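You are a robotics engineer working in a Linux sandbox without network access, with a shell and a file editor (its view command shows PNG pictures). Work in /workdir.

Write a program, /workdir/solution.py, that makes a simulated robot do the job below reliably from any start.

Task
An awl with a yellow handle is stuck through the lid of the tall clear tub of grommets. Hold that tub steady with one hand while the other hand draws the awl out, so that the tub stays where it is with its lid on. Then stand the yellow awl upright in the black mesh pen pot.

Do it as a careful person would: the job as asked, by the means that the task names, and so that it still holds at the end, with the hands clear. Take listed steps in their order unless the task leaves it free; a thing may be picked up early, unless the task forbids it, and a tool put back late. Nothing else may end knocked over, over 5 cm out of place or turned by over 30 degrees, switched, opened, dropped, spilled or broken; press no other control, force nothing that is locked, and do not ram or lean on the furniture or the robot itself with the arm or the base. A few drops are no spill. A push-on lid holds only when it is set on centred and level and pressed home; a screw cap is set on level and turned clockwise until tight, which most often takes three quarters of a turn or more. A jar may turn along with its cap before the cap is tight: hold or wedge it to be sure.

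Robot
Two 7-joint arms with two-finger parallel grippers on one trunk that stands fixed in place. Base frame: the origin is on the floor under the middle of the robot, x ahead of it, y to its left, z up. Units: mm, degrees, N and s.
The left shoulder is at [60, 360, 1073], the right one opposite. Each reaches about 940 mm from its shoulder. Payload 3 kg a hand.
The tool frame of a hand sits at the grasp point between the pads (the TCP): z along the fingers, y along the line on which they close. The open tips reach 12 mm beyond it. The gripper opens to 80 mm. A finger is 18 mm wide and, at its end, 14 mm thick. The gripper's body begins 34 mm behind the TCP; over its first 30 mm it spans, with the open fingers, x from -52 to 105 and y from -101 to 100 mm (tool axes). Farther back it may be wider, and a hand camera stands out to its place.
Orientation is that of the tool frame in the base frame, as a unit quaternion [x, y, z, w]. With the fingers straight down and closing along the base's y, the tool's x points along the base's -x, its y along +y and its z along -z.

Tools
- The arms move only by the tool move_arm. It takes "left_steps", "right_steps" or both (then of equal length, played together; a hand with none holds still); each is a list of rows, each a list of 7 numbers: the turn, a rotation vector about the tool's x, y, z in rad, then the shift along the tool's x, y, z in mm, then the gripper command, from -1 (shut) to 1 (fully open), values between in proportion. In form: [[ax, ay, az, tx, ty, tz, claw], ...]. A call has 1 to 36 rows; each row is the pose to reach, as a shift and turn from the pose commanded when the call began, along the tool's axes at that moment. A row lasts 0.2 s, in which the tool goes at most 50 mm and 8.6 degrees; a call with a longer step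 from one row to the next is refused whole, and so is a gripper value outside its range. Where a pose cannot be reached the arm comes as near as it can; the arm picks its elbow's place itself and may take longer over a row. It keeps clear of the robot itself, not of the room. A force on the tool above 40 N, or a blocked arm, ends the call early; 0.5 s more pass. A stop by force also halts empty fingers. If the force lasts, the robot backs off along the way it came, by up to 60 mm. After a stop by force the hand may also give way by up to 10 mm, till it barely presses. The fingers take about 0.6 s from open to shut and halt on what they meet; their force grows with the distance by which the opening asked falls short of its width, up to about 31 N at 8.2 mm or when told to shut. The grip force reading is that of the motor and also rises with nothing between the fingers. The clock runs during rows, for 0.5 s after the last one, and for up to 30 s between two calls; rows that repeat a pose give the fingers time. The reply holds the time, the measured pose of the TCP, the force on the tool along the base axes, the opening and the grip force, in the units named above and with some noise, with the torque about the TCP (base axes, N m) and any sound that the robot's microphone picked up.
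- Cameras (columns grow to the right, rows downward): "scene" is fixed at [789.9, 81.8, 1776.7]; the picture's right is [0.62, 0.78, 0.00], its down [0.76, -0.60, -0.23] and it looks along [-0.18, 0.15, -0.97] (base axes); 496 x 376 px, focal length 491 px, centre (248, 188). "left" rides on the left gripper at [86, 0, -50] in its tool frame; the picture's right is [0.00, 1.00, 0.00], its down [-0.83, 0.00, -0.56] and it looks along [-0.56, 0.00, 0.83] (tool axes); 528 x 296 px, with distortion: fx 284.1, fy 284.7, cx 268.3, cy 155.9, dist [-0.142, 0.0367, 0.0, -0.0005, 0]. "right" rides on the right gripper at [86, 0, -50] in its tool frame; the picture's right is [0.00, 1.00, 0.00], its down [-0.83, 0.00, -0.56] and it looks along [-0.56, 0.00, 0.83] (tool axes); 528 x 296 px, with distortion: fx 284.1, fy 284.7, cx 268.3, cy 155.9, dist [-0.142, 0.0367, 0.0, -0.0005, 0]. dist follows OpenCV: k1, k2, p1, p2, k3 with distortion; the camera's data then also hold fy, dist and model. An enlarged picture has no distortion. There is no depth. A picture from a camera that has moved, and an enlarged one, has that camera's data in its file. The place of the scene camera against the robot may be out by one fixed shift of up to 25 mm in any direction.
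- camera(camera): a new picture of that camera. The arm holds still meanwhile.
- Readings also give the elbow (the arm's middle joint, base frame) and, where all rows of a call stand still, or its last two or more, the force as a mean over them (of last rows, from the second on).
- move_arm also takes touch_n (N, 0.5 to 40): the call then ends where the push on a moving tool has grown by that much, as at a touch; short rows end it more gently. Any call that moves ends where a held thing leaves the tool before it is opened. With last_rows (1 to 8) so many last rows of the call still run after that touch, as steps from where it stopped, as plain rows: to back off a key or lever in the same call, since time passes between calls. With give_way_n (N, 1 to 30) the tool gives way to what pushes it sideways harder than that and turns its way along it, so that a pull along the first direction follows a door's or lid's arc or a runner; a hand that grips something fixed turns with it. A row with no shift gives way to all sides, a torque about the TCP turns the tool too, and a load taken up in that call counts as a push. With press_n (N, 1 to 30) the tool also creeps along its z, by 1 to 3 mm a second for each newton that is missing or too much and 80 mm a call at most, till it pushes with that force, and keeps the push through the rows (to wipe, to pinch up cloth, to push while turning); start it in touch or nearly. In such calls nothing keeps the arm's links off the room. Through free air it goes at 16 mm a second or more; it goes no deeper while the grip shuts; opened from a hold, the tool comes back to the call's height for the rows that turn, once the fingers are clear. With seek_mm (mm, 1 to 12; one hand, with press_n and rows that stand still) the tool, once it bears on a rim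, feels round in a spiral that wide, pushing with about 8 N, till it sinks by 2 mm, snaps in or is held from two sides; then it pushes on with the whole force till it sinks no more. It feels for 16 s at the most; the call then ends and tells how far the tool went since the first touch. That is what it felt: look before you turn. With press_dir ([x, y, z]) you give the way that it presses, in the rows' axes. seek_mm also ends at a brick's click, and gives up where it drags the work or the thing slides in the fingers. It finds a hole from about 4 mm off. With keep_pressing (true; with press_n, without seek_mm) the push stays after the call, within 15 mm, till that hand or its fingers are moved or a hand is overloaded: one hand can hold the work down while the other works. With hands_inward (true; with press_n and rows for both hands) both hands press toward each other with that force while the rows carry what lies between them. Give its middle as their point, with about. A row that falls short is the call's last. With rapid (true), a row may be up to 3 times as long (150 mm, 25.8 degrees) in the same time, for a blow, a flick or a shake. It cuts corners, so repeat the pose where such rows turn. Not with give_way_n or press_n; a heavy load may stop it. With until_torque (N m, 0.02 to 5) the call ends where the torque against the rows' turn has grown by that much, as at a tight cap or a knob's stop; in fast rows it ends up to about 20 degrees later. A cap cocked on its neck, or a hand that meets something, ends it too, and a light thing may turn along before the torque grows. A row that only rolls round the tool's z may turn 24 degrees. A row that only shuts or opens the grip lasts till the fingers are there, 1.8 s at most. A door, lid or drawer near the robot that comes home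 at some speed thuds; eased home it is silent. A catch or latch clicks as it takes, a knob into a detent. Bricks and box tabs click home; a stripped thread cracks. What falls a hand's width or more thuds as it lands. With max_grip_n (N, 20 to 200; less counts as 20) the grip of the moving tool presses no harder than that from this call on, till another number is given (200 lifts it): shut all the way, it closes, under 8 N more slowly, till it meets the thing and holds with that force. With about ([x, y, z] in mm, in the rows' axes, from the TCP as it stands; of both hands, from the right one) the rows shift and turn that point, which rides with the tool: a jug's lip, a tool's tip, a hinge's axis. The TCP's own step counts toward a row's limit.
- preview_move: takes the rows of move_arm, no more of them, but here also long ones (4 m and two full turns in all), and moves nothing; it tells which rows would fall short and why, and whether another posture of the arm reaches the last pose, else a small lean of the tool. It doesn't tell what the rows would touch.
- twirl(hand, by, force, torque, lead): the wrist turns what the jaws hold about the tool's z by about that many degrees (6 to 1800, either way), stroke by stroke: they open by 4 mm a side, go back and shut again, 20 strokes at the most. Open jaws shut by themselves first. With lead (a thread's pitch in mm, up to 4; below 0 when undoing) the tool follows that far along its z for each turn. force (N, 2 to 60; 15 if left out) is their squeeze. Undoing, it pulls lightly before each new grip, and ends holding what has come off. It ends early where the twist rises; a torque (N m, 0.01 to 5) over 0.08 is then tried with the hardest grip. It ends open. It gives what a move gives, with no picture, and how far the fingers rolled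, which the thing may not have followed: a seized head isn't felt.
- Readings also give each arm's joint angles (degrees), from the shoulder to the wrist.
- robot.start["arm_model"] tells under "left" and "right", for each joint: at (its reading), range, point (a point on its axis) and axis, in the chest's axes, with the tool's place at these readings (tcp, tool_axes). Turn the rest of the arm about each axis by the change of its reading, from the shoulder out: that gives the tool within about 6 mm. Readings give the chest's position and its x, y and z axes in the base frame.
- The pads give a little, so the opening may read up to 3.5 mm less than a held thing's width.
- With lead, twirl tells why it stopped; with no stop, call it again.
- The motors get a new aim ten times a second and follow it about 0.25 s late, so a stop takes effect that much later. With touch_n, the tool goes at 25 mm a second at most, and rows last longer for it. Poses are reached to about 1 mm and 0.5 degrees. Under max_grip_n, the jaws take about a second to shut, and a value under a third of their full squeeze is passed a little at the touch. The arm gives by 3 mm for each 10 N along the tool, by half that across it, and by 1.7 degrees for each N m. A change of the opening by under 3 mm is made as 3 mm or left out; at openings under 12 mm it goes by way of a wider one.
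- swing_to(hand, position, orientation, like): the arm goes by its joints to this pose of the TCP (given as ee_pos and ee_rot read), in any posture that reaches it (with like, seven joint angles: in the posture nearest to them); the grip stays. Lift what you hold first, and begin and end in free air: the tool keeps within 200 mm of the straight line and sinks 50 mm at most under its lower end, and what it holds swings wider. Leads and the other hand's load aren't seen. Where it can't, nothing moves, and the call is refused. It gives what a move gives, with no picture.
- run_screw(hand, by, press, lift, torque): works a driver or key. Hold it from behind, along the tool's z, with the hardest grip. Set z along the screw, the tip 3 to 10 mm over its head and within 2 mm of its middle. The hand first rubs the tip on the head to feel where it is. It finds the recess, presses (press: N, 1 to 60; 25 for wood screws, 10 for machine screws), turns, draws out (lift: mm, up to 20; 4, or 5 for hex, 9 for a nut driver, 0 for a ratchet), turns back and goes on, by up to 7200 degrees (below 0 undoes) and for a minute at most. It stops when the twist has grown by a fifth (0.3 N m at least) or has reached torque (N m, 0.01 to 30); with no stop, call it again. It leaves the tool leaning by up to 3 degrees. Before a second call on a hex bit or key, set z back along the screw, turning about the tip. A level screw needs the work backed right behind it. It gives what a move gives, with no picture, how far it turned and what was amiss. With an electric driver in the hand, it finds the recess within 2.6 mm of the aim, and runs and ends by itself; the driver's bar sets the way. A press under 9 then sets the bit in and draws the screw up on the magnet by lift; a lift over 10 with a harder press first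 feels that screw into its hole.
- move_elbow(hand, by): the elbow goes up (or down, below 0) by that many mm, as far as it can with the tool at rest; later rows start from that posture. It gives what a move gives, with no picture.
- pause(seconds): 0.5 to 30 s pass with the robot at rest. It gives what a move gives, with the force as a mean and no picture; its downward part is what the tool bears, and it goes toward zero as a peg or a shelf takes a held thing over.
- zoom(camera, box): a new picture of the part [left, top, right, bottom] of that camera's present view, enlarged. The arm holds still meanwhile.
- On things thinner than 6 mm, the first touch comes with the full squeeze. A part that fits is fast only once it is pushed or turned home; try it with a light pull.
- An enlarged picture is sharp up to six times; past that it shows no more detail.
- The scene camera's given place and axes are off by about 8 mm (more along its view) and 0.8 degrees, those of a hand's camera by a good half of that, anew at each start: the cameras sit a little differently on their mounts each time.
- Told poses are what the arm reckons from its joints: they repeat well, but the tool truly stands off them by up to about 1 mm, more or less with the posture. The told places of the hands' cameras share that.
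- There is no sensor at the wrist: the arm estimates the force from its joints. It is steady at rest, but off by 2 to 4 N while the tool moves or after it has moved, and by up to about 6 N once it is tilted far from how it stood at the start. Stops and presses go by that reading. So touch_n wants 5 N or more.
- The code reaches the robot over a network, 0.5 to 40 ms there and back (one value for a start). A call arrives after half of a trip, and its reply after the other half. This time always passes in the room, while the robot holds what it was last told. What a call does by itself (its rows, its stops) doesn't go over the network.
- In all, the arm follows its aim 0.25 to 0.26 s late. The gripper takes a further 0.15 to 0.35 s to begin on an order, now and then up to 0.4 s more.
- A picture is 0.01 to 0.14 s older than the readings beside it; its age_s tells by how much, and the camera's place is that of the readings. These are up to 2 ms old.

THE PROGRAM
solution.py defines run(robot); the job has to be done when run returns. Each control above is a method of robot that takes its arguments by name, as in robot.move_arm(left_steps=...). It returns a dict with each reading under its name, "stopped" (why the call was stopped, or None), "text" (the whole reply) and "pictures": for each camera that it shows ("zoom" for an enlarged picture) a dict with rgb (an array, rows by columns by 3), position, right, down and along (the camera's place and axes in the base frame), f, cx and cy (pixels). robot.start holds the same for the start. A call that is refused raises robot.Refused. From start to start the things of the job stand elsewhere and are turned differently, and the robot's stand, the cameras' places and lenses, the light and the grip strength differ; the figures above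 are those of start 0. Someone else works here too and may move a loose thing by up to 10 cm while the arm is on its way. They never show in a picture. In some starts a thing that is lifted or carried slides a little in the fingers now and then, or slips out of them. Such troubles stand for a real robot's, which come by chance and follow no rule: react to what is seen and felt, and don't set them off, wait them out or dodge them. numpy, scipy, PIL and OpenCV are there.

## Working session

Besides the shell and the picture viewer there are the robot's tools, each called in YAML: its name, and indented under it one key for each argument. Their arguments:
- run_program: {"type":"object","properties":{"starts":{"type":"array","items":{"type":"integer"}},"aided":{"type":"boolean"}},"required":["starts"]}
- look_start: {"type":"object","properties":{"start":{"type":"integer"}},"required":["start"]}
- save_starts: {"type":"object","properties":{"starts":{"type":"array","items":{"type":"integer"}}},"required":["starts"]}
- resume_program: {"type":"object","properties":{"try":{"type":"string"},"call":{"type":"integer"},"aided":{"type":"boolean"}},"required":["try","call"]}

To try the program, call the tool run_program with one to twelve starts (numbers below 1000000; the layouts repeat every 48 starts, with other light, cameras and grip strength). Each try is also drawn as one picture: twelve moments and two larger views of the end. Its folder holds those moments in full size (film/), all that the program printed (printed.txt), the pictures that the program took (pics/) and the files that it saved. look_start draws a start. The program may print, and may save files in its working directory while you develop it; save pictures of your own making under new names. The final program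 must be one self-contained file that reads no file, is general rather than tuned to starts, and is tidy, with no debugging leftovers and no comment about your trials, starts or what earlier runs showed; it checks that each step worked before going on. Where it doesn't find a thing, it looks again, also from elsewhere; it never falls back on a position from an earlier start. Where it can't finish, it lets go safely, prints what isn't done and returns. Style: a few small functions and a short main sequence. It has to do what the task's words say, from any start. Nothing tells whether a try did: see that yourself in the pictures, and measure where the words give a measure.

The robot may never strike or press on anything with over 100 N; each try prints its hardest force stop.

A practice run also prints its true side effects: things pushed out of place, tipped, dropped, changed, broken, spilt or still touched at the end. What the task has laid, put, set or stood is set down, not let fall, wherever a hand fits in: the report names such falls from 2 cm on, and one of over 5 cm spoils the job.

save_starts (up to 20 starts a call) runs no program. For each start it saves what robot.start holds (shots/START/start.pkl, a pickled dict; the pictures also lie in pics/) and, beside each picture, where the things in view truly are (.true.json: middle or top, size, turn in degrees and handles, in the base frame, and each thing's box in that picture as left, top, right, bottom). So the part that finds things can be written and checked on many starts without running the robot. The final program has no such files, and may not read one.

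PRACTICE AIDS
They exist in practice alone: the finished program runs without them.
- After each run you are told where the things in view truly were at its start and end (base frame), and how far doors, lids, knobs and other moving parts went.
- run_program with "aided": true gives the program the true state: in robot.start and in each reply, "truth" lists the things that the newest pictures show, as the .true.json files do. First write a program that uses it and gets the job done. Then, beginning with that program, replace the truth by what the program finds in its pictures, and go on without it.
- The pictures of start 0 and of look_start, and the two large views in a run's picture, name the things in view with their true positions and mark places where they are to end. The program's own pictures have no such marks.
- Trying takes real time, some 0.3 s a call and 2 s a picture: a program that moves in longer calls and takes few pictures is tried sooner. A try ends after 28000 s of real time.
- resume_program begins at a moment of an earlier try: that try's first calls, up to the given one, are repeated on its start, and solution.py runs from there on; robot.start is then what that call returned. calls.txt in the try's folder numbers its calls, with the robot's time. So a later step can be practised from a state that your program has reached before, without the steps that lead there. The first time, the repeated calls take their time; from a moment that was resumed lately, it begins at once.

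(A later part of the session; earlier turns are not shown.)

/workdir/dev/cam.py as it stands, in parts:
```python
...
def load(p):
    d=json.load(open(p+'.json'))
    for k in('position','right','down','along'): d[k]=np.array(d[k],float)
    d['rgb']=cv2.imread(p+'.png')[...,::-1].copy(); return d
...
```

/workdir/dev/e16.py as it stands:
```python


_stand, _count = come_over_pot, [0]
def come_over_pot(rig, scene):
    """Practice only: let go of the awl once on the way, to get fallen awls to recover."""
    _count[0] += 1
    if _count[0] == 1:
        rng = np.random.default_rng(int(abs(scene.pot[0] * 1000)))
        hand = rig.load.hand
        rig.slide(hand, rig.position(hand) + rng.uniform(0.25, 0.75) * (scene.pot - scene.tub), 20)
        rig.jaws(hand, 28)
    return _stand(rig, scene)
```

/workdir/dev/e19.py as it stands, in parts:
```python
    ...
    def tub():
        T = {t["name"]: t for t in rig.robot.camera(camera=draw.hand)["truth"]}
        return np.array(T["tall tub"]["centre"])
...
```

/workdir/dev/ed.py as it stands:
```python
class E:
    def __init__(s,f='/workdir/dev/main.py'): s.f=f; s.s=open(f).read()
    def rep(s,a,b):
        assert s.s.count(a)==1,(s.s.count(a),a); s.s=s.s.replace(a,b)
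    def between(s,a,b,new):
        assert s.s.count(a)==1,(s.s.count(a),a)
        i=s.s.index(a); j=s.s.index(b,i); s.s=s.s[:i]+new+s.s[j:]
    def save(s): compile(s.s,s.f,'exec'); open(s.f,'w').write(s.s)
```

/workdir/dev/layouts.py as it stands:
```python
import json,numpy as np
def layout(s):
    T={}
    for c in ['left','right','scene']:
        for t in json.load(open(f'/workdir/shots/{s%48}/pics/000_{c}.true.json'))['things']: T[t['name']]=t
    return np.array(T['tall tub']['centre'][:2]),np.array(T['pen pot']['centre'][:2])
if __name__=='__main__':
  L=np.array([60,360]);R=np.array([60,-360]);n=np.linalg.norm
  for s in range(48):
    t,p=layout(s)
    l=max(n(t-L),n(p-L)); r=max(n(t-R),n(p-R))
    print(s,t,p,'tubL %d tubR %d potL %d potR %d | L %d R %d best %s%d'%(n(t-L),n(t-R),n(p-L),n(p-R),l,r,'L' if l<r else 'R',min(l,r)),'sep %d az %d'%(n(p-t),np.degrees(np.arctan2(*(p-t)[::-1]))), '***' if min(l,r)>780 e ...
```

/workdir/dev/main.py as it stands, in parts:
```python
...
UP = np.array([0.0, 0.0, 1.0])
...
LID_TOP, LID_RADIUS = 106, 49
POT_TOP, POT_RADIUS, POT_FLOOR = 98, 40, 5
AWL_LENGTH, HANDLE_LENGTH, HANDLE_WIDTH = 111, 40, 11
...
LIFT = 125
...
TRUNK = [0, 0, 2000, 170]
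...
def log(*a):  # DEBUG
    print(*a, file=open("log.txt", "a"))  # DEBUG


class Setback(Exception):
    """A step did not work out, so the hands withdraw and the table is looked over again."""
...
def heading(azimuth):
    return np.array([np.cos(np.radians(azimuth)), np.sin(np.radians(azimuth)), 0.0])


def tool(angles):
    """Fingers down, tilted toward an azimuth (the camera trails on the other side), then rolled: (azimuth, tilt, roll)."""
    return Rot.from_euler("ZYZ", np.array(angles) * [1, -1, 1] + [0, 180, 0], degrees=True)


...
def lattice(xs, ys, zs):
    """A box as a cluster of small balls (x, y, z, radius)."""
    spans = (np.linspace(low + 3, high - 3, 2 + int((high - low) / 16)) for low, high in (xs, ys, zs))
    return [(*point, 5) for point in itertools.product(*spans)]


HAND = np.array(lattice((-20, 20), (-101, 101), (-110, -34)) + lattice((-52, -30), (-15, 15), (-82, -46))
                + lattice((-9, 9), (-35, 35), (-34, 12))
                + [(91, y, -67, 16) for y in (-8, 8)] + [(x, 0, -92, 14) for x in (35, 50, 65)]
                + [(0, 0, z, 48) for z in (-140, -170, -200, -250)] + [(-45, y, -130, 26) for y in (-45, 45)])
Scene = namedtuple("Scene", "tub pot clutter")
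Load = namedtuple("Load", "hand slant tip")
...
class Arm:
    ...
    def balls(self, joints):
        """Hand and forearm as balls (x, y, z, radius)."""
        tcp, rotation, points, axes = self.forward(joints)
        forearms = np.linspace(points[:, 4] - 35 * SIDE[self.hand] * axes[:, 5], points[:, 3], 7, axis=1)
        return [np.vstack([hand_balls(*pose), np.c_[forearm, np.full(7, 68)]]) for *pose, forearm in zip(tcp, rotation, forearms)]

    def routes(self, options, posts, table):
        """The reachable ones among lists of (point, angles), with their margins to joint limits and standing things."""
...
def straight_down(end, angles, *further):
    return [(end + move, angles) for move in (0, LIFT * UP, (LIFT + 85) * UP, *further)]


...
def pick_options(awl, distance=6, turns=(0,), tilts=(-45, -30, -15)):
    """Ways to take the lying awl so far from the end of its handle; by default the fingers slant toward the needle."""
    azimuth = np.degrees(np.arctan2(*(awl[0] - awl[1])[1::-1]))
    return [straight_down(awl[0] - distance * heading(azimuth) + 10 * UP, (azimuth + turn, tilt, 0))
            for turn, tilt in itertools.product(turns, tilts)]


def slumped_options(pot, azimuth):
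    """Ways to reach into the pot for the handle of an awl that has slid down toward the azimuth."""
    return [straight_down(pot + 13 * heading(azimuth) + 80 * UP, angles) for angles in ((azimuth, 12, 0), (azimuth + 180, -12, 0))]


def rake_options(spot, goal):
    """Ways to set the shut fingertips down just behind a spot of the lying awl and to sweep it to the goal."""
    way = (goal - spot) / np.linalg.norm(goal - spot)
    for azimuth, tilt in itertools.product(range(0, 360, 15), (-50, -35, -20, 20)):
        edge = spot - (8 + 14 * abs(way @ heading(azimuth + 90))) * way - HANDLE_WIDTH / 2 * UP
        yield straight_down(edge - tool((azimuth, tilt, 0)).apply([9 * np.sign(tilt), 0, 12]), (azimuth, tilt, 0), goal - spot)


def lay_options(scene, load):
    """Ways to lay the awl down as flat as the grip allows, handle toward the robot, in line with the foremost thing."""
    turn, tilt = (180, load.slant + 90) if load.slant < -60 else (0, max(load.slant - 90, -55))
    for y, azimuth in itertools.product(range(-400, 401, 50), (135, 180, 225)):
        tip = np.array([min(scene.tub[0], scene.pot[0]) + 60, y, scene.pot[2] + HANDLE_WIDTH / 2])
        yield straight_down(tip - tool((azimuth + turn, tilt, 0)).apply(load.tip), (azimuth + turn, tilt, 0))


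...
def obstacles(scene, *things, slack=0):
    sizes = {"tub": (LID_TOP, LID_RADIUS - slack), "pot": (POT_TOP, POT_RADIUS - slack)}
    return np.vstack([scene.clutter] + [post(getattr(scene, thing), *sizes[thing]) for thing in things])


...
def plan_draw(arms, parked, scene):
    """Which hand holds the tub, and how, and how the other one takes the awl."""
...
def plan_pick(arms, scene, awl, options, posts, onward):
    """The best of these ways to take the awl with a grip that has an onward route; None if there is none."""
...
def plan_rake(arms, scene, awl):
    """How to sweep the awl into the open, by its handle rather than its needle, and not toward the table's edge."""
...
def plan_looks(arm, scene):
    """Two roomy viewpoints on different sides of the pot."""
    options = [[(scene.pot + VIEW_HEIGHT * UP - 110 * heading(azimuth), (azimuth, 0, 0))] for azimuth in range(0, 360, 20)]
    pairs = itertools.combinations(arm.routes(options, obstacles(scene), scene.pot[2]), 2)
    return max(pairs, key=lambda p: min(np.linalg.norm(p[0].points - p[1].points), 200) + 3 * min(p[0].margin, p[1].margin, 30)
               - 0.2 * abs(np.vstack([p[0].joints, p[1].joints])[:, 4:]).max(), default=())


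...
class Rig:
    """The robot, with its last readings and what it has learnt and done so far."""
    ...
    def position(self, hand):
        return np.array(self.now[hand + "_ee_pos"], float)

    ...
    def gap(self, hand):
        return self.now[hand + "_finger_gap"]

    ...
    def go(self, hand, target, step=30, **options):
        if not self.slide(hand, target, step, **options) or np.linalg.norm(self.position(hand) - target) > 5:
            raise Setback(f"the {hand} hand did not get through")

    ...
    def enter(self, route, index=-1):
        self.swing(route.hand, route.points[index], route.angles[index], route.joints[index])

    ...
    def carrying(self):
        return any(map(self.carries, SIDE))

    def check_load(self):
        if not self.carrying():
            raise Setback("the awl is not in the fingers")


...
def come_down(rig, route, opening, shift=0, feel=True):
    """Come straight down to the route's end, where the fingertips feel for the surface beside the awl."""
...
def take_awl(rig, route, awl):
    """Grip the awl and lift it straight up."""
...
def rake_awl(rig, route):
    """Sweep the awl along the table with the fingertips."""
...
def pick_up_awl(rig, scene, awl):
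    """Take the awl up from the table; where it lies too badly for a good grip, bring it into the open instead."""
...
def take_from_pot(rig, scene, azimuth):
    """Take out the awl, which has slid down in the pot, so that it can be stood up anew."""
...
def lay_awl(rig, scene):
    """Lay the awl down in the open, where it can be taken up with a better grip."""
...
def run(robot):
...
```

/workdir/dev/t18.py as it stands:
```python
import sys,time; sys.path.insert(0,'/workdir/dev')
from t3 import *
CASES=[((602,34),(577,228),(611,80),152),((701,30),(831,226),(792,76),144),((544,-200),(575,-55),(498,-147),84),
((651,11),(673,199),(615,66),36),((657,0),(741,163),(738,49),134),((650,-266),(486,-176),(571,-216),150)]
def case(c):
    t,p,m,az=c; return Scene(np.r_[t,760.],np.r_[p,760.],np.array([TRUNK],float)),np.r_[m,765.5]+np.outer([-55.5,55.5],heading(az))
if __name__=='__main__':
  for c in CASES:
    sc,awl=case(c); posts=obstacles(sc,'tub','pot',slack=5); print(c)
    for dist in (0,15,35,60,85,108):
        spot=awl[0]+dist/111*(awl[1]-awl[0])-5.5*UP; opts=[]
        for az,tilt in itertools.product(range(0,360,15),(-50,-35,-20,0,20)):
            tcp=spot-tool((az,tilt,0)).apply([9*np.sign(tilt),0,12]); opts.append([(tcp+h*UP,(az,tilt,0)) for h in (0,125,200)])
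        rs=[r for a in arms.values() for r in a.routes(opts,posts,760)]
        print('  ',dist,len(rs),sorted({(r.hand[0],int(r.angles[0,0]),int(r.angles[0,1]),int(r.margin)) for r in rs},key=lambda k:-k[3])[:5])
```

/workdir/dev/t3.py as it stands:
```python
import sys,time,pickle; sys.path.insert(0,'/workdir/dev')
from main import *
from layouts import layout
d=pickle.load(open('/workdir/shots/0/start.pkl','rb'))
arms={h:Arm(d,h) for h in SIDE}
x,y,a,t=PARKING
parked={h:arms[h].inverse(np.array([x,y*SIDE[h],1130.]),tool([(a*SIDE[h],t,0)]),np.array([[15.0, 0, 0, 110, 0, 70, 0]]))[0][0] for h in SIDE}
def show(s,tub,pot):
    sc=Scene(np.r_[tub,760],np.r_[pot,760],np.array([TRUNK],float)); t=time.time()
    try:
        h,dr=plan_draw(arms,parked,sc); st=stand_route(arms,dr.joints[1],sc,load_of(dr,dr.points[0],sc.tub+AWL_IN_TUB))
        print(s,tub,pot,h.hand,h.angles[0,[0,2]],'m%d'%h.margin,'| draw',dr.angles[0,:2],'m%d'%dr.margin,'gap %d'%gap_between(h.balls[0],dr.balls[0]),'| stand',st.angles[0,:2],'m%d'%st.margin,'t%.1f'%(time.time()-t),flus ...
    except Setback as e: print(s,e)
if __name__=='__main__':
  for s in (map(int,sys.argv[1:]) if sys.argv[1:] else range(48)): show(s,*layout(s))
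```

View /workdir/runs/039_start63/film.png

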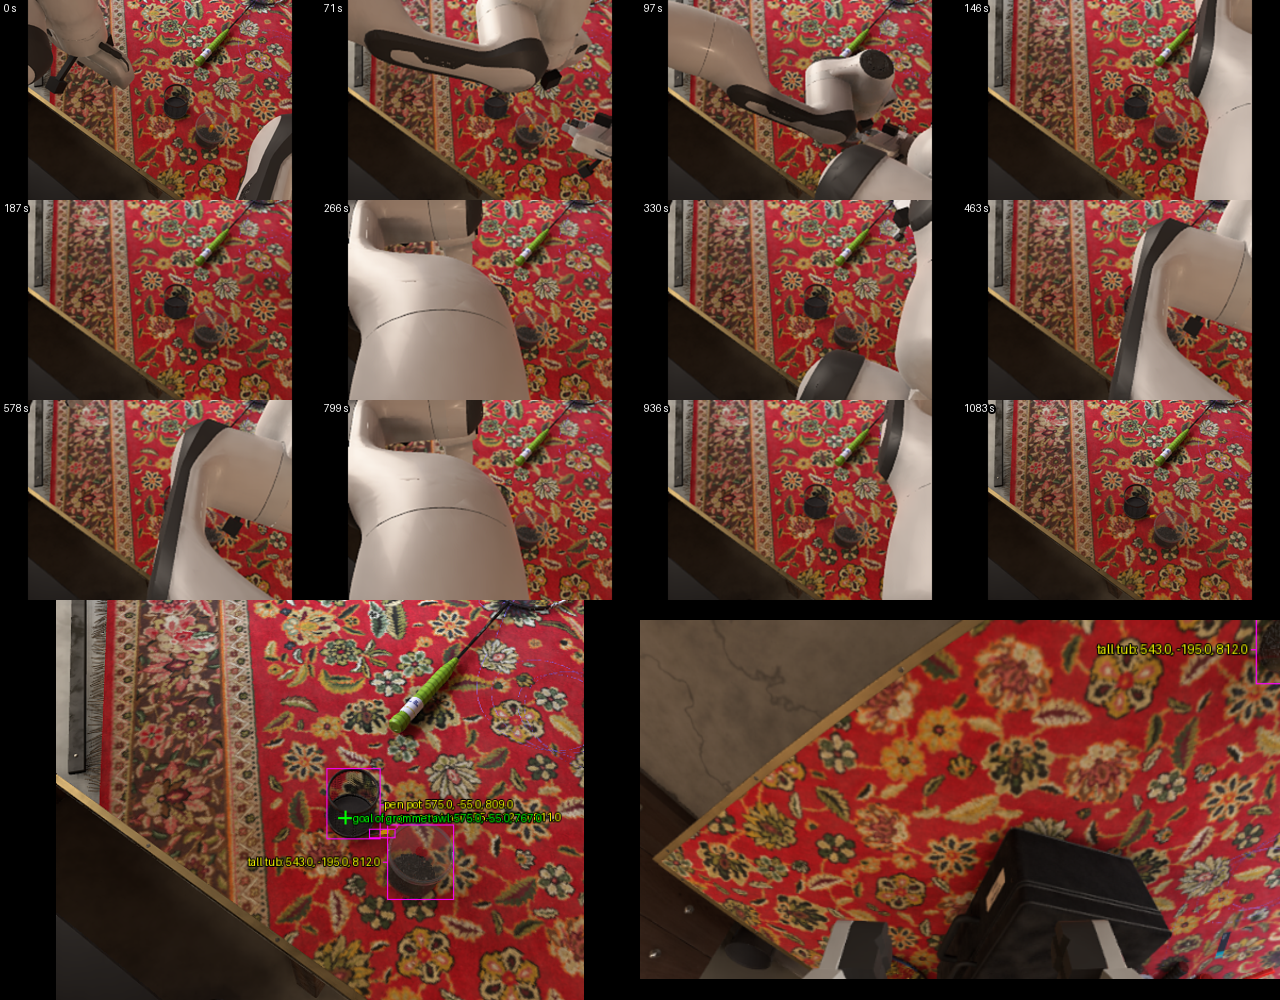

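```bash
cd /workdir; cat > /tmp/p.py <<'EOF'
import sys; sys.path.insert(0,'/workdir/dev')
from ed import E
e=E()
e.between('    def carries(self, hand):','    def check_load(','''    def carrying(self):
        """Whether the awl is still between the fingers that took it."""
        if self.load and abs(self.gap(self.load.hand) - HANDLE_WIDTH) > 4:
            self.load = None
        return self.load is not None

    def carries(self, hand):
        return self.carrying() and self.load.hand == hand

''')
e.save()
EOF
python3 /tmp/p.py; cat > dev/t21.py <<'EOF'
import sys,time; sys.path.insert(0,'/workdir/dev')
from t3 import *
from collections import Counter
def drops(seed,n):
    rng=np.random.default_rng(seed)
    for i in range(n):
        s=rng.integers(48); tub,pot=layout(s); sc=Scene(np.r_[tub,760],np.r_[pot,760],np.array([TRUNK],float))
        while True:
            tip=tub+rng.uniform(0,1)*(pot-tub)+rng.normal(0,35,2); az=rng.uniform(0,360)
            end=np.r_[tip,765.5]-111*heading(az); pts=end[:2]+np.outer(np.arange(0,112,3),heading(az)[:2])
            if cdist(pts,[tub,pot]).min()>43: break
        yield s,sc,end+np.outer([0,111],heading(az)),az
def anyr(sc,opts,slack=0): return any(a.routes(opts,obstacles(sc,'tub','pot',slack=slack),760) for a in arms.values())
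if __name__=='__main__':
  C=Counter()
  for s,sc,awl,az in drops(int(sys.argv[1]),int(sys.argv[2])):
    T=(-55,-45,-30,-15,0,15)
    if plan_pick(arms,sc,awl,pick_options(awl),obstacles(sc,'tub','pot'),stand_route): k='good'
    elif anyr(sc,pick_options(awl,22,(0,180),T[1:])): k='handle'
    else:
        h=anyr(sc,sum([pick_options(awl,d,(0,180,20,-20,160,200),T) for d in (6,22,34)],[]),3)
        n=anyr(sc,sum([pick_options(awl,d,(0,180),T) for d in (55,75,100)],[]),3)
        n2=anyr(sc,sum([pick_options(awl,d,(20,-20,160,200,40,-40,140,220),T) for d in (55,75,100)],[]),3)
        opts=[]
        for d,a,t in itertools.product((5,20,35),range(0,360,15),T):
            opts.append(straight_down(awl[0]+d*heading(az)+10*UP,(a,t,0)))
        r=anyr(sc,opts,5)
        k='H'*h+'N'*n+'n'*n2+'r'*r or 'none'
    C[k]+=1
  print(C)
EOF
cd /tmp; (timeout 570 python3 /workdir/dev/t21.py 1 300 > /tmp/o1.txt 2>&1 &) ; timeout 570 python3 /workdir/dev/t21.py 2 300 > /tmp/o2.txt 2>&1; sleep 5; cat /tmp/o1.txt /tmp/o2.txt
```

```text
Counter({'good': 161, 'handle': 48, 'HNnr': 24, 'Nnr': 14, 'Hnr': 13, 'Hr': 12, 'nr': 8, 'r': 7, 'none': 6, 'Nn': 3, 'n': 2, 'HNr': 1, 'N': 1})
```

```bash
cd /workdir; cat /tmp/o2.txt; cp dev/main.py dev/main_v7_rake.py; cat > /tmp/p.py <<'EOF'
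import sys; sys.path.insert(0,'/workdir/dev')
from ed import E
e=E()
e.between('def pick_options(','def slumped_options(','''def way_clear(scene, awl):
    """The shift that brings a lying awl out from under the rims of tub and pot."""
    shift = np.zeros(3)
    for foot, radius in ((scene.tub, LID_RADIUS), (scene.pot, POT_RADIUS)):
        away = min((np.linspace(*awl, 20) - foot) * [1, 1, 0], key=np.linalg.norm)
        shift += away * max(0, (radius + 9) / np.linalg.norm(away) - 1)
    return shift


def pick_options(scene, awl, grips):
    """Ways to take the lying awl, which the closing fingers turn into line with them, and to shift it clear."""
    azimuth = np.degrees(np.arctan2(*(awl[0] - awl[1])[1::-1]))
    for distance, skew, turn, tilt in itertools.product(*grips):
        spot = awl[0] - distance * heading(azimuth)
        shift = way_clear(scene, spot + np.outer([distance, distance - AWL_LENGTH], heading(azimuth + skew)))
        if np.linalg.norm(shift) < 22:
            yield straight_down(spot + 10 * UP, (azimuth + skew + turn, tilt, 0), shift)


''')
e.between('def rake_options(','def lay_options(','')
e.between('def plan_rake(','def plan_looks(','')
e.between('def rake_awl(','def take_from_pot(','''def pick_up_awl(rig, scene, awl):
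    """Take the awl up from the table; where it lies too badly for a good grip, move it into the open instead."""
    posts = obstacles(scene, "tub", "pot", slack=3)
    for grips in GRIPS:
        route = plan_pick(rig.arms, scene, awl, pick_options(scene, awl, grips), posts, stand_route if grips is GRIPS[0] else regrip_route)
        if route:
            break
    else:
        raise Setback("the awl lies where no hand gets at it")
    log("pick" if grips is GRIPS[0] else "move", route.hand, route.points[0].round(), route.angles[0], int(route.margin), GRIPS.index(grips), (route.points[3] - route.points[0]).round())  # DEBUG
    rig.enter(route, 2)
    come_down(rig, route, 28)
    take_awl(rig, route, awl, route.points[3] - route.points[0])
    if grips is not GRIPS[0]:
        lay_awl(rig, scene)


''')
e.rep('''def take_awl(rig, route, awl):
    """Grip the awl and lift it straight up."""''','''def take_awl(rig, route, awl, shift=0):
    """Grip the awl, shift it along the table if need be, and lift it straight up."""''')
e.rep('''    rig.go(hand, rig.position(hand) + LIFT * UP, 8)
''','''    if np.any(shift):
        rig.go(hand, rig.position(hand) + shift + 2 * UP, 4)
    rig.go(hand, rig.position(hand) + LIFT * UP, 8)
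''')
e.rep('''pick_options(awl), obstacles(scene, "tub", "pot"), stand_route)''','''pick_options(scene, awl, GRIPS[0]), obstacles(scene, "tub", "pot"), stand_route)''')
e.rep('''    picks = [pick for arm in arms.values() for pick in arm.routes(options, posts, scene.pot[2])]
''','''    options = list(options)
    picks = [pick for arm in arms.values() for pick in arm.routes(options, posts, scene.pot[2])]
''')
e.rep('''Load = namedtuple("Load", "hand slant tip")''','''Load = namedtuple("Load", "hand slant tip width")''')
e.rep('''    """How the awl, given by its two ends, sits in the hand: its slant to the fingers and its tip in tool axes."""
    end, tip = tool(route.angles[0]).inv().apply(awl - position)
    return Load(route.hand, round(np.degrees(np.arctan2(tip[0] - end[0], tip[2] - end[2]))), tip)
''','''    """How the awl, given by its two ends, sits in the hand: its slant to the fingers, its tip in tool axes, its width there."""
    end, tip = tool(route.angles[0]).inv().apply(awl - position) * [1, 0, 1]
    width = HANDLE_WIDTH if np.linalg.norm(end) < HANDLE_LENGTH else NEEDLE_WIDTH
    return Load(route.hand, round(np.degrees(np.arctan2(tip[0] - end[0], tip[2] - end[2]))), tip, width)
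''')
e.rep("abs(self.gap(self.load.hand) - HANDLE_WIDTH) > 4","abs(self.gap(self.load.hand) - self.load.width) > 4")
e.rep("AWL_LENGTH, HANDLE_LENGTH, HANDLE_WIDTH = 111, 40, 11","AWL_LENGTH, HANDLE_LENGTH, HANDLE_WIDTH, NEEDLE_WIDTH = 111, 40, 11, 2")
e.rep("        if abs(tilt) < max(45, abs(load.slant)):","        if abs(tilt) < max(45, abs(load.slant)) and load.width == HANDLE_WIDTH:")
e.rep('''ROUNDS = 24
''','''ROUNDS = 24

# Grips on the lying awl: distances from the handle's end, skews, half turns and tilts of the hand.
# Only the first kind can stand the awl in the pot; the others serve to move it.
TILTS = (-55, -45, -30, -15, 0, 15)
GRIPS = [((6,), (0,), (0,), (-45, -30, -15)),
         ((10, 28), (0,), (0, 180), TILTS),
         ((55, 75, 95), (0,), (0, 180), TILTS),
         ((10, 28, 55, 75, 95), (-20, 20), (0, 180), TILTS),
         ((10, 28, 55, 75, 95), (-40, 40), (0, 180), TILTS)]
''')
e.save()
EOF
python3 /tmp/p.py; cat > dev/t22.py <<'EOF'
import sys,time; sys.path.insert(0,'/workdir/dev')
from t21 import *
from t18 import CASES,case
def tier(sc,awl):
    posts=obstacles(sc,'tub','pot',slack=3)
    for i,g in enumerate(GRIPS):
        r=plan_pick(arms,sc,awl,pick_options(sc,awl,g),posts,stand_route if i==0 else regrip_route)
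        if r: return i
    return 'none'
if __name__=='__main__':
    if sys.argv[1]=='1': print([tier(*case(c)) for c in CASES+[((651,11),(673,199),(670,110),66),((653,-3),(741,163),(698,27),124)]],flush=True)
    C=Counter(); T=[]
    for s,sc,awl,az in drops(int(sys.argv[1]),int(sys.argv[2])):
        t=time.time(); k=tier(sc,awl); T.append(time.time()-t); C[k]+=1
        if k=='none': print(s,sc.tub[:2],sc.pot[:2],awl[:,:2].round().tolist(),round(T[-1]),flush=True)
    print(C,np.mean(T),max(T))
EOF
cd /tmp; (timeout 570 python3 /workdir/dev/t22.py 1 150 > /tmp/o1.txt 2>&1 &) ; timeout 570 python3 /workdir/dev/t22.py 2 150 > /tmp/o2.txt 2>&1; sleep 5; cat /tmp/o1.txt /tmp/o2.txt
```

```text
Counter({'good': 161, 'handle': 48, 'HNnr': 24, 'Nnr': 14, 'Hnr': 13, 'Hr': 12, 'nr': 8, 'r': 7, 'none': 6, 'Nn': 3, 'n': 2, 'HNr': 1, 'N': 1})
['none', 3, 'none', 'none', 3, 'none', 'none', 'none']
17 [600.   3.] [563. 335.] [[565.0, -71.0], [541.0, 38.0]] 0
29 [700. -43.] [563.  98.] [[658.0, -83.0], [613.0, 18.0]] 0
18 [650.  10.] [673. 199.] [[598.0, 21.0], [624.0, 129.0]] 0
29 [700. -43.] [563.  98.] [[548.0, 45.0], [652.0, 7.0]] 0
34 [650. -40.] [568. 152.] [[522.0, 118.0], [599.0, 39.0]] 0
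20 [ 650. -204.] [499. -46.] [[642.0, -159.0], [547.0, -102.0]] 0
2 [ 650. -386.] [ 481. -137.] [[584.0, -408.0], [619.0, -302.0]] 0
21 [ 650. -261.] [539. -96.] [[692.0, -203.0], [600.0, -141.0]] 0
38 [ 700. -128.] [693. 159.] [[777.0, -93.0], [672.0, -56.0]] 0
13 [700.  27.] [831. 226.] [[785.0, 1.0], [713.0, 85.0]] 0
33 [ 785. -150.] [775. 359.] [[713.0, -156.0], [747.0, -51.0]] 4
18 [650.  10.] [673. 199.] [[621.0, 207.0], [633.0, 96.0]] 0
6 [ 650. -263.] [ 486. -176.] [[599.0, -183.0], [505.0, -242.0]] 0
29 [700. -43.] [563.  98.] [[542.0, 51.0], [644.0, 7.0]] 0
33 [ 785. -150.] [775. 359.] [[887.0, -40.0], [787.0, 8.0]] 8
36 [650. -57.] [497.  35.] [[648.0, -13.0], [554.0, 47.0]] 0
Counter({0: 86, 1: 30, 2: 16, 'none': 9, 3: 9}) 0.4997951571146647 8.436592102050781
```

```bash
cd /workdir; cat /tmp/o1.txt | tail -1; cat > dev/t23.py <<'EOF'
import sys,time; sys.path.insert(0,'/workdir/dev')
from t3 import *
for s in range(int(sys.argv[1]),48,4):
    tub,pot=layout(s); sc=Scene(np.r_[tub,760],np.r_[pot,760],np.array([TRUNK],float))
    h,d=plan_draw(arms,parked,sc); a,b=h.balls[0],d.balls[0]; G=cdist(a[:,:3],b[:,:3])-a[:,3:]-b[:,3]; i,j=np.unravel_index(G.argmin(),G.shape)
    print(s,h.angles[0],d.angles[0],G.min().round(1),HAND[i] if i<len(HAND) else 'arm',HAND[j] if j<len(HAND) else 'arm',flush=True)
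EOF
cd /tmp; (python3 /workdir/dev/t23.py 0 > /tmp/o1.txt 2>&1 &) ; python3 /workdir/dev/t23.py 1 > /tmp/o2.txt 2>&1; sleep 5; cat /tmp/o1.txt /tmp/o2.txt | sed 's/  */ /g'; ls /workdir/runs/039_start54/pics | head -40 | tr '\n' ' '
```

```text
Counter({0: 78, 1: 34, 2: 19, 'none': 12, 3: 6, 4: 1}) 0.5872921228408814 15.084956645965576
0 [ 95. 72. 135.] [270. 0. 0.] 9.6 [ 17. 52.76923077 -37. 5. ] [-49. 12. -49. 5.]
4 [100. 72. 135.] [270. 0. 0.] 9.9 [ 6. 32. 9. 5.] [-6. 19.2 -4.33333333 5. ]
8 [-100. 72. -135.] [45. 15. 0.] 6.7 [ 6. -6.4 9. 5. ] [-6. 32. 9. 5.]
12 [ -85. 72. -135.] [75. 0. 0.] 7.8 [ 17. -67.84615385 -37. 5. ] [-49. 0. -49. 5.]
16 [ -65. 72. -135.] [90. 0. 0.] 7.4 [ 17. -67.84615385 -37. 5. ] [-49. 0. -49. 5.]
20 [-105. 72. -45.] [60. 0. 0.] 8.1 [ -6. -32. 9. 5.] [-6. 19.2 -4.33333333 5. ]
24 [105. 72. 135.] [270. 0. 0.] 8.1 [ 6. 32. 9. 5.] [-6. 19.2 -4.33333333 5. ]
28 [ 95. 72. 135.] [270. 0. 0.] 9.6 [ 17. 52.76923077 -37. 5. ] [-49. 12. -49. 5.]
32 [105. 72. 135.] [270. 0. 0.] 8.1 [ 6. 32. 9. 5.] [-6. 19.2 -4.33333333 5. ]
36 [ 95. 72. 135.] [285. 0. 0.] 5.9 [ 17. 67.84615385 -37. 5. ] [-49. 12. -49. 5.]
40 [105. 72. 135.] [270. 0. 0.] 8.1 [ 6. 32. 9. 5.] [-6. 19.2 -4.33333333 5. ]
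44 [100. 72. 135.] [270. 0. 0.] 9.9 [ 6. 32. 9. 5.] [-6. 19.2 -4.33333333 5. ]
1 [-95. 72. -45.] [75. 0. 0.] 9.9 [ -6. -32. 9. 5.] [-6. 19.2 -4.33333333 5. ]
5 [105. 72. 135.] [300. 0. 0.] 6.6 [ 17. 67.84615385 -37. 5. ] [-49. 12. -49. 5.]
9 [-30. 72. 135.] [135. 0. 0.] 8.1 [ 6. 32. 9. 5.] [-6. 19.2 -4.33333333 5. ]
13 [ 85. 72. 135.] [285. 0. 0.] 7.8 [ 17. 67.84615385 -37. 5. ] [-49. 0. -49. 5.]
17 [105. 72. 135.] [270. 0. 0.] 8.1 [ 6. 32. 9. 5.] [-6. 19.2 -4.33333333 5. ]
21 [-105. 72. -45.] [60. 0. 0.] 8.1 [ -6. -32. 9. 5.] [-6. 19.2 -4.33333333 5. ]
25 [110. 72. 135.] [270. 0. 0.] 6.4 [ 6. 32. 9. 5.] [-6. 19.2 -4.33333333 5. ]
29 [ 95. 72. 135.] [300. 0. 0.] 7.4 [ 17. 67.84615385 -37. 5. ] [-49. 0. -49. 5.]
33 [ 90. 72. 135.] [300. 45. 0.] 6.6 [ 6. 19.2 9. 5. ] [ -6. -19.2 9. 5. ]
37 [105. 72. 135.] [270. 0. 0.] 8.1 [ 6. 32. 9. 5.] [-6. 19.2 -4.33333333 5. ]
41 [ -90. 72. -135.] [75. 0. 0.] 6.6 [ 17. -67.84615385 -37. 5. ] [-49. -12. -49. 5.]
45 [ 95. 72. 135.] [300. 0. 0.] 7.4 [ 17. 67.84615385 -37. 5. ] [-49. 0. -49. 5.]
000_left.json 000_left.png 000_right.json 000_right.png 000_scene.json 000_scene.png 002_left.json 002_left.png 004_right.json 004_right.png 007_left.json 007_left.png 009_right.json 009_right.png 011_left.json 011_left.png 014_right.json 014_right.png 016_left.json 016_left.png 018_right.json 018_right.png 027_right.json 027_right.png 030_right.json 030_right.png 033_right.json 033_right.png 034_right.json 034_right.png 041_right.json 041_right.png 042_right.json 042_right.png 052_right.json 052_right.png 054_right.json 054_right.png 063_right.json 063_right.png 
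```

```bash
cd /workdir; cat > dev/t24.py <<'EOF'
import sys,time; sys.path.insert(0,'/workdir/dev')
from t22 import *
import main
w=float(sys.argv[2])
main.HAND = np.array(lattice((-20, 20), (-101, 101), (-110, -34)) + lattice((-52, -30), (-15, 15), (-82, -46))
                + lattice((-7, 7), (-w+2, w-2), (-8, 10))+ lattice((-7, 7), (-w-6, w+6), (-34, -10))
                + [(91, y, -67, 16) for y in (-8, 8)] + [(x, 0, -92, 14) for x in (35, 50, 65)]
                + [(0, 0, z, 48) for z in (-140, -170, -200, -250)] + [(-45, y, -130, 26) for y in (-45, 45)])
if len(sys.argv)>3:
    D=(4,15,28); N=(55,75,95,103)
    GRIPS[1:]=[(D,(0,),(0,180),TILTS),(N,(0,),(0,180),TILTS),(D+N,(-10,10,-20,20,-30,30),(0,180),TILTS)]
print(sys.argv,[tier(*case(c)) for c in CASES+[((651,11),(673,199),(670,110),66),((653,-3),(741,163),(698,27),124)]],flush=True)
C=Counter()
for seed in (1,2):
  for s,sc,awl,az in drops(seed,150): C[tier(sc,awl)]+=1
print(C)
EOF
cd /tmp; (python3 /workdir/dev/t24.py 0 28 > /tmp/o1.txt 2>&1 &) ; python3 /workdir/dev/t24.py 0 25 x > /tmp/o2.txt 2>&1; sleep 5; cat /tmp/o1.txt /tmp/o2.txt
```

```text
['/workdir/dev/t24.py', '0', '28'] ['none', 3, 'none', 0, 3, 'none', 'none', 'none']
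Counter({0: 169, 1: 68, 2: 33, 'none': 18, 3: 11, 4: 1})
['/workdir/dev/t24.py', '0', '25', 'x'] ['none', 1, 'none', 0, 3, 'none', 'none', 'none']
Counter({0: 170, 1: 71, 2: 30, 3: 17, 'none': 12})
```

View /workdir/runs/039_start54/pics/054_right.png

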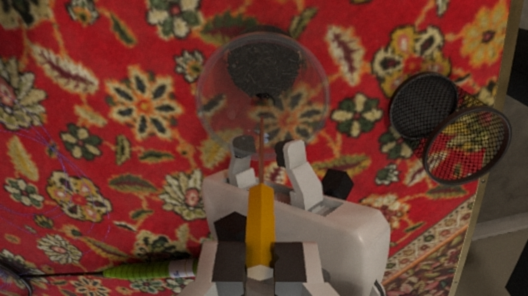

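```bash
cd /workdir; cat > dev/t24.py <<'EOF'
import sys,time; sys.path.insert(0,'/workdir/dev')
from t22 import *
import main
D=(4,15,28); N=(55,75,95,103)
if sys.argv[1]=='a': GRIPS[1:]=[(D,(0,),(0,180),TILTS),(N,(0,),(0,180),TILTS),(D+N,(-10,10,-20,20,-30,30),(0,180),TILTS)]
else:
    T=(-65,-55,-45,-30,-15,0,15); GRIPS[1:]=[(D,(0,),(0,180),T),(N,(0,),(0,180),T),(D+N,(-10,10,-20,20,-30,30),(0,180),T)]
print(sys.argv,[tier(*case(c)) for c in CASES+[((651,11),(673,199),(670,110),66),((653,-3),(741,163),(698,27),124)]],flush=True)
C=Counter()
for seed in (1,2):
  for s,sc,awl,az in drops(seed,150):
    t=time.time(); k=tier(sc,awl); C[k]+=1
    if k=='none' and sys.argv[1]=='a': print(s,sc.tub[:2],sc.pot[:2],awl[:,:2].round().tolist(),round(np.linalg.norm(sc.tub-sc.pot)),cdist(np.linspace(*awl,30)[:,:2],[sc.tub[:2],sc.pot[:2]]).min(0).round(),round(time.time()-t),flush=True)
print(C)
EOF
cd /tmp; (python3 /workdir/dev/t24.py a > /tmp/o1.txt 2>&1 &) ; python3 /workdir/dev/t24.py b > /tmp/o2.txt 2>&1; sleep 5; cat /tmp/o1.txt /tmp/o2.txt
```

```text
['/workdir/dev/t24.py', 'a'] ['none', 1, 'none', 3, 3, 'none', 'none', 'none']
29 [700. -43.] [563.  98.] [[658.0, -83.0], [613.0, 18.0]] 197 [55. 94.] 0
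18 [650.  10.] [673. 199.] [[598.0, 21.0], [624.0, 129.0]] 190 [53. 85.] 0
29 [700. -43.] [563.  98.] [[548.0, 45.0], [652.0, 7.0]] 197 [69. 55.] 0
10 [ 600. -264.] [ 673. -139.] [[555.0, -213.0], [665.0, -223.0]] 145 [47. 84.] 0
34 [650. -40.] [568. 152.] [[702.0, -5.0], [598.0, 33.0]] 209 [ 50. 123.] 0
22 [650.  -8.] [741. 163.] [[593.0, 46.0], [703.0, 34.0]] 194 [ 47. 135.] 0
18 [650.  10.] [673. 199.] [[733.0, 176.0], [647.0, 105.0]] 190 [95. 56.] 0
21 [ 650. -261.] [539. -96.] [[692.0, -203.0], [600.0, -141.0]] 199 [72. 76.] 0
38 [ 700. -128.] [693. 159.] [[777.0, -93.0], [672.0, -56.0]] 287 [ 58. 216.] 0
13 [700.  27.] [831. 226.] [[785.0, 1.0], [713.0, 85.0]] 238 [ 47. 184.] 0
33 [ 785. -150.] [775. 359.] [[713.0, -156.0], [747.0, -51.0]] 509 [ 66. 410.] 6
18 [650.  10.] [673. 199.] [[621.0, 207.0], [633.0, 96.0]] 190 [88. 51.] 0
33 [ 785. -150.] [775. 359.] [[887.0, -40.0], [787.0, 8.0]] 509 [144. 351.] 22
36 [650. -57.] [497.  35.] [[648.0, -13.0], [554.0, 47.0]] 179 [44. 59.] 0
Counter({0: 164, 1: 65, 2: 37, 3: 20, 'none': 14})
['/workdir/dev/t24.py', 'b'] ['none', 1, 'none', 3, 3, 'none', 'none', 'none']
Counter({0: 164, 1: 67, 2: 35, 3: 20, 'none': 14})
```

```bash
cd /workdir; cat > /tmp/p.py <<'EOF'
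import sys; sys.path.insert(0,'/workdir/dev')
from ed import E
e=E()
e.between('TILTS = (-55','\n\n\ndef log(','''ON_HANDLE, ON_NEEDLE, TILTS = (4, 15, 28), (55, 75, 100), (-55, -45, -30, -15, 0, 15)
GRIPS = [((6,), (0,), (0,), (-45, -30, -15)),
         (ON_HANDLE, (0,), (0, 180), TILTS),
         (ON_NEEDLE, (0,), (0, 180), TILTS),
         (ON_HANDLE + ON_NEEDLE, (-10, 10, -20, 20, -30, 30), (0, 180), TILTS)]''')
e.rep('''def run(robot):
    rig = Rig(robot)
    for number in range(ROUNDS):
''','''def run(robot):
    rig, setbacks = Rig(robot), []
    for number in range(ROUNDS):
''')
e.rep('''                return
        except (Setback, robot.Refused) as setback:
            print(f"Looking again, because {setback}.")
            log("SETBACK", rig.now["t"], setback, rig.now["stopped"])  # DEBUG
''','''                return
        except Impasse as impasse:
            setbacks.append(impasse)
''') if 0 else None
e.rep("rig, setbacks = Rig(robot), []","rig = Rig(robot)")
e.save()
EOF
python3 /tmp/p.py; cat >> dev/e16.py <<'EOF'


ROUNDS = 9
EOF
cat dev/main.py dev/e16.py > solution.py
```

```text
(no output)
```

run_program:
  starts: [52,54,61,72,73,74,75,76,77,78]
  aided: true

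```text
start 52: the program ran to its end; ended at 568 s after 295 calls; force stops 0; side effects: none; picture: runs/040_start52/film.png
truly, at the start (base frame, mm): tall tub middle [600.0, 31.0, 812.0], turned -90.0 degrees; grommet awl middle [599.0, 31.0, 819.0], turned -70.0 degrees; pen pot middle [577.0, 228.0, 809.0], turned 32.0 degrees; tall tub lid middle [600.0, 31.0, 863.0], turned -90.0 degrees
truly, at the end (base frame, mm): tall tub middle [605.0, 37.0, 812.0], turned -99.0 degrees; grommet awl middle [575.0, 74.0, 765.0], turned 139.0 degrees; pen pot middle [577.0, 228.0, 809.0], turned 32.0 degrees
truly, parts that move: tool case lid turns from 0 (shut) to 105 (open) degrees: -0 at the start, -0 to -0 on the way, -0 at the end
Looking again, because the left hand did not get through.
Looking again, because the awl is not in the fingers.
Looking again, because the awl lies where no hand gets at it.
Looking again, because the awl lies where no hand gets at it.
Looking again, because the awl lies where no hand gets at it.
Looking again, because the awl lies where no hand gets at it.
Looking again, because the awl lies where no hand gets at it.
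Looking again, because the awl lies where no hand gets at it.
Looking again, because the awl lies where no hand gets at it.
Not done: the awl is not seen to stand in the pen pot.

start 54: the program ran to its end; ended at 478 s after 263 calls; force stops 0; side effects: none; picture: runs/040_start54/film.png
truly, at the start (base frame, mm): tall tub middle [650.0, -263.0, 812.0], turned -90.0 degrees; grommet awl middle [649.0, -263.0, 819.0], turned -70.0 degrees; pen pot middle [486.0, -176.0, 809.0], turned -108.0 degrees; tall tub lid middle [650.0, -263.0, 863.0], turned -90.0 degrees
truly, at the end (base frame, mm): tall tub middle [650.0, -266.0, 812.0], turned -92.0 degrees; grommet awl middle [612.0, -210.0, 765.0], turned -164.0 degrees; pen pot middle [486.0, -176.0, 809.0], turned -108.0 degrees
Looking again, because the awl is not in the fingers.
Looking again, because the awl lies where no hand gets at it.
Looking again, because the awl lies where no hand gets at it.
Looking again, because the awl lies where no hand gets at it.
Looking again, because the awl lies where no hand gets at it.
Looking again, because the awl lies where no hand gets at it.
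Looking again, because the awl lies where no hand gets at it.
Looking again, because the awl lies where no hand gets at it.
Looking again, because the awl lies where no hand gets at it.
Not done: the awl is not seen to stand in the pen pot.

start 61: the program ran to its end; ended at 404 s after 192 calls; force stops 0; side effects: none; picture: runs/040_start61/film.png
truly, at the start (base frame, mm): tall tub middle [700.0, 27.0, 812.0], turned -90.0 degrees; grommet awl middle [699.0, 27.0, 819.0], turned -70.0 degrees; pen pot middle [831.0, 226.0, 809.0], turned -14.0 degrees; tall tub lid middle [700.0, 27.0, 863.0], turned -90.0 degrees
truly, at the end (base frame, mm): tall tub middle [701.0, 28.0, 812.0], turned -92.0 degrees; grommet awl middle [836.0, 202.0, 819.0], turned -137.0 degrees; pen pot middle [831.0, 224.0, 809.0], turned -16.0 degrees
Looking again, because the awl is not in the fingers.
Looking again, because the awl is not in the fingers.
Done: the awl stands in the pen pot.

start 72: the program ran to its end; ended at 235 s after 111 calls; force stops 0; side effects: none; picture: runs/040_start72/film.png
truly, at the start (base frame, mm): tall tub middle [600.0, -92.0, 812.0], turned -90.0 degrees; grommet awl middle [599.0, -92.0, 819.0], turned -70.0 degrees; pen pot middle [479.0, 222.0, 809.0], turned 124.0 degrees; tall tub lid middle [600.0, -92.0, 863.0], turned -90.0 degrees
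truly, at the end (base frame, mm): tall tub middle [600.0, -95.0, 812.0], turned -93.0 degrees; grommet awl middle [464.0, 241.0, 818.0], turned -66.0 degrees; pen pot middle [477.0, 223.0, 809.0], turned 126.0 degrees
Looking again, because the awl is not in the fingers.
Done: the awl stands in the pen pot.

start 73: the program ran to its end; ended at 370 s after 182 calls; force stops 0; side effects: none; picture: runs/040_start73/film.png
truly, at the start (base frame, mm): tall tub middle [561.0, -100.0, 812.0], turned -90.0 degrees; grommet awl middle [560.0, -100.0, 819.0], turned -70.0 degrees; pen pot middle [573.0, 92.0, 809.0], turned 150.0 degrees; tall tub lid middle [561.0, -100.0, 863.0], turned -90.0 degrees
truly, at the end (base frame, mm): tall tub middle [561.0, -96.0, 812.0], turned -93.0 degrees; grommet awl middle [588.0, 114.0, 819.0], turned -90.0 degrees; pen pot middle [578.0, 93.0, 809.0], turned 156.0 degrees
Looking again, because the awl is not in the fingers.
swing left [  9.  -1.   8. 111.   0.  70. -83.] [ 2.980e+01 -7.000e-01 -1.320e+01  1.105e+02 -1.000e-01  7.030e+01
 -8.330e+01] None
swing left [  9.  -1.   8. 111.   0.  70. -83.] [ 30.8  -0.9 -14.1 110.7  -0.3  70.1 -83.3] None
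Looking again, because the left hand did not get through.
swing left [  9.  -1.   8. 110.   0.  70. -84.] [ 2.940e+01 -7.000e-01 -1.290e+01  1.105e+02 -1.000e-01  7.010e+01
 -8.340e+01] None
Looking again, because the left hand did not get through.
swing left [  8.  -0.   8. 110.   0.  70. -84.] [ 27.9  -0.5 -11.4 110.3   0.   70.2 -83.3] None
swing left [  8.  -0.   8. 110.   0.  70. -84.] [ 28.3  -0.3 -11.9 110.    0.2  70.3 -83.7] None
Done: the awl stands in the pen pot.

start 74: the program ran to its end; ended at 381 s after 187 calls; force stops 0; side effects: none; picture: runs/040_start74/film.png
truly, at the start (base frame, mm): tall tub middle [650.0, -76.0, 812.0], turned -90.0 degrees; grommet awl middle [649.0, -76.0, 819.0], turned -70.0 degrees; pen pot middle [659.0, 405.0, 809.0], turned -43.0 degrees; tall tub lid middle [650.0, -76.0, 863.0], turned -90.0 degrees
truly, at the end (base frame, mm): tall tub middle [653.0, -74.0, 812.0], turned -92.0 degrees; grommet awl middle [640.0, 396.0, 819.0], turned 115.0 degrees; pen pot middle [660.0, 408.0, 809.0], turned -32.0 degrees
Looking again, because the awl is not in the fingers.
Done: the awl stands in the pen pot.

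start 75: the program ran to its end; ended at 717 s after 364 calls; force stops 0; side effects: none; picture: runs/040_start75/film.png
truly, at the start (base frame, mm): tall tub middle [609.0, -150.0, 812.0], turned -90.0 degrees; grommet awl middle [608.0, -150.0, 819.0], turned -70.0 degrees; pen pot middle [796.0, 135.0, 809.0], turned 98.0 degrees; tall tub lid middle [609.0, -150.0, 863.0], turned -90.0 degrees
truly, at the end (base frame, mm): tall tub middle [611.0, -148.0, 812.0], turned -95.0 degrees; grommet awl middle [818.0, 128.0, 818.0], turned 53.0 degrees; pen pot middle [796.0, 135.0, 809.0], turned 98.0 degrees
Looking again, because the awl is not in the fingers.
Looking again, because the left hand did not get through.
Changing the grip, because this grip does not bring the awl into the pot.
Looking again, because row 1 steps farther than a row can; nothing moved.
Changing the grip, because this grip does not bring the awl into the pot.
Looking again, because the awl is not in the fingers.
Not done: the awl is not seen to stand in the pen pot.

start 76: the program ran to its end; ended at 311 s after 151 calls; force stops 0; side effects: none; picture: runs/040_start76/film.png
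truly, at the start (base frame, mm): tall tub middle [650.0, 22.0, 812.0], turned -90.0 degrees; grommet awl middle [649.0, 22.0, 819.0], turned -70.0 degrees; pen pot middle [508.0, 255.0, 809.0], turned -98.0 degrees; tall tub lid middle [650.0, 22.0, 863.0], turned -90.0 degrees
truly, at the end (base frame, mm): tall tub middle [654.0, 26.0, 812.0], turned -95.0 degrees; grommet awl middle [503.0, 233.0, 819.0], turned 45.0 degrees; pen pot middle [508.0, 255.0, 809.0], turned -98.0 degrees
Looking again, because the awl is not in the fingers.
Looking again, because the left hand did not get through.
Done: the awl stands in the pen pot.

start 77: the program ran to its end; ended at 240 s after 113 calls; force stops 0; side effects: none; picture: runs/040_start77/film.png
truly, at the start (base frame, mm): tall tub middle [700.0, -43.0, 812.0], turned -90.0 degrees; grommet awl middle [699.0, -43.0, 819.0], turned -70.0 degrees; pen pot middle [563.0, 98.0, 809.0], turned 5.0 degrees; tall tub lid middle [700.0, -43.0, 863.0], turned -90.0 degrees
truly, at the end (base frame, mm): tall tub middle [701.0, -42.0, 812.0], turned -93.0 degrees; grommet awl middle [573.0, 79.0, 818.0], turned 116.0 degrees; pen pot middle [563.0, 98.0, 809.0], turned 5.0 degrees
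Looking again, because the awl is not in the fingers.
Done: the awl stands in the pen pot.

start 78: the program ran to its end; ended at 243 s after 162 calls; force stops 0; side effects: none; picture: runs/040_start78/film.png
truly, at the start (base frame, mm): tall tub middle [650.0, -55.0, 812.0], turned -90.0 degrees; grommet awl middle [649.0, -55.0, 819.0], turned -70.0 degrees; pen pot middle [588.0, 412.0, 809.0], turned -88.0 degrees; tall tub lid middle [650.0, -55.0, 863.0], turned -90.0 degrees
truly, at the end (base frame, mm): tall tub middle [650.0, -55.0, 812.0], turned -90.0 degrees; grommet awl middle [649.0, -55.0, 819.0], turned -70.0 degrees; pen pot middle [588.0, 412.0, 809.0], turned -88.0 degrees
Looking again, because the pen pot is not to be seen where it was looked for.
Looking again, because the pen pot is not to be seen where it was looked for.
Looking again, because the pen pot is not to be seen where it was looked for.
Looking again, because the pen pot is not to be seen where it was looked for.
Looking again, because the pen pot is not to be seen where it was looked for.
Looking again, because the pen pot is not to be seen where it was looked for.
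Looking again, because the pen pot is not to be seen where it was looked for.
Looking again, because the pen pot is not to be seen where it was looked for.
Looking again, because the pen pot is not to be seen where it was looked for.
Not done: the awl is not drawn out.
```

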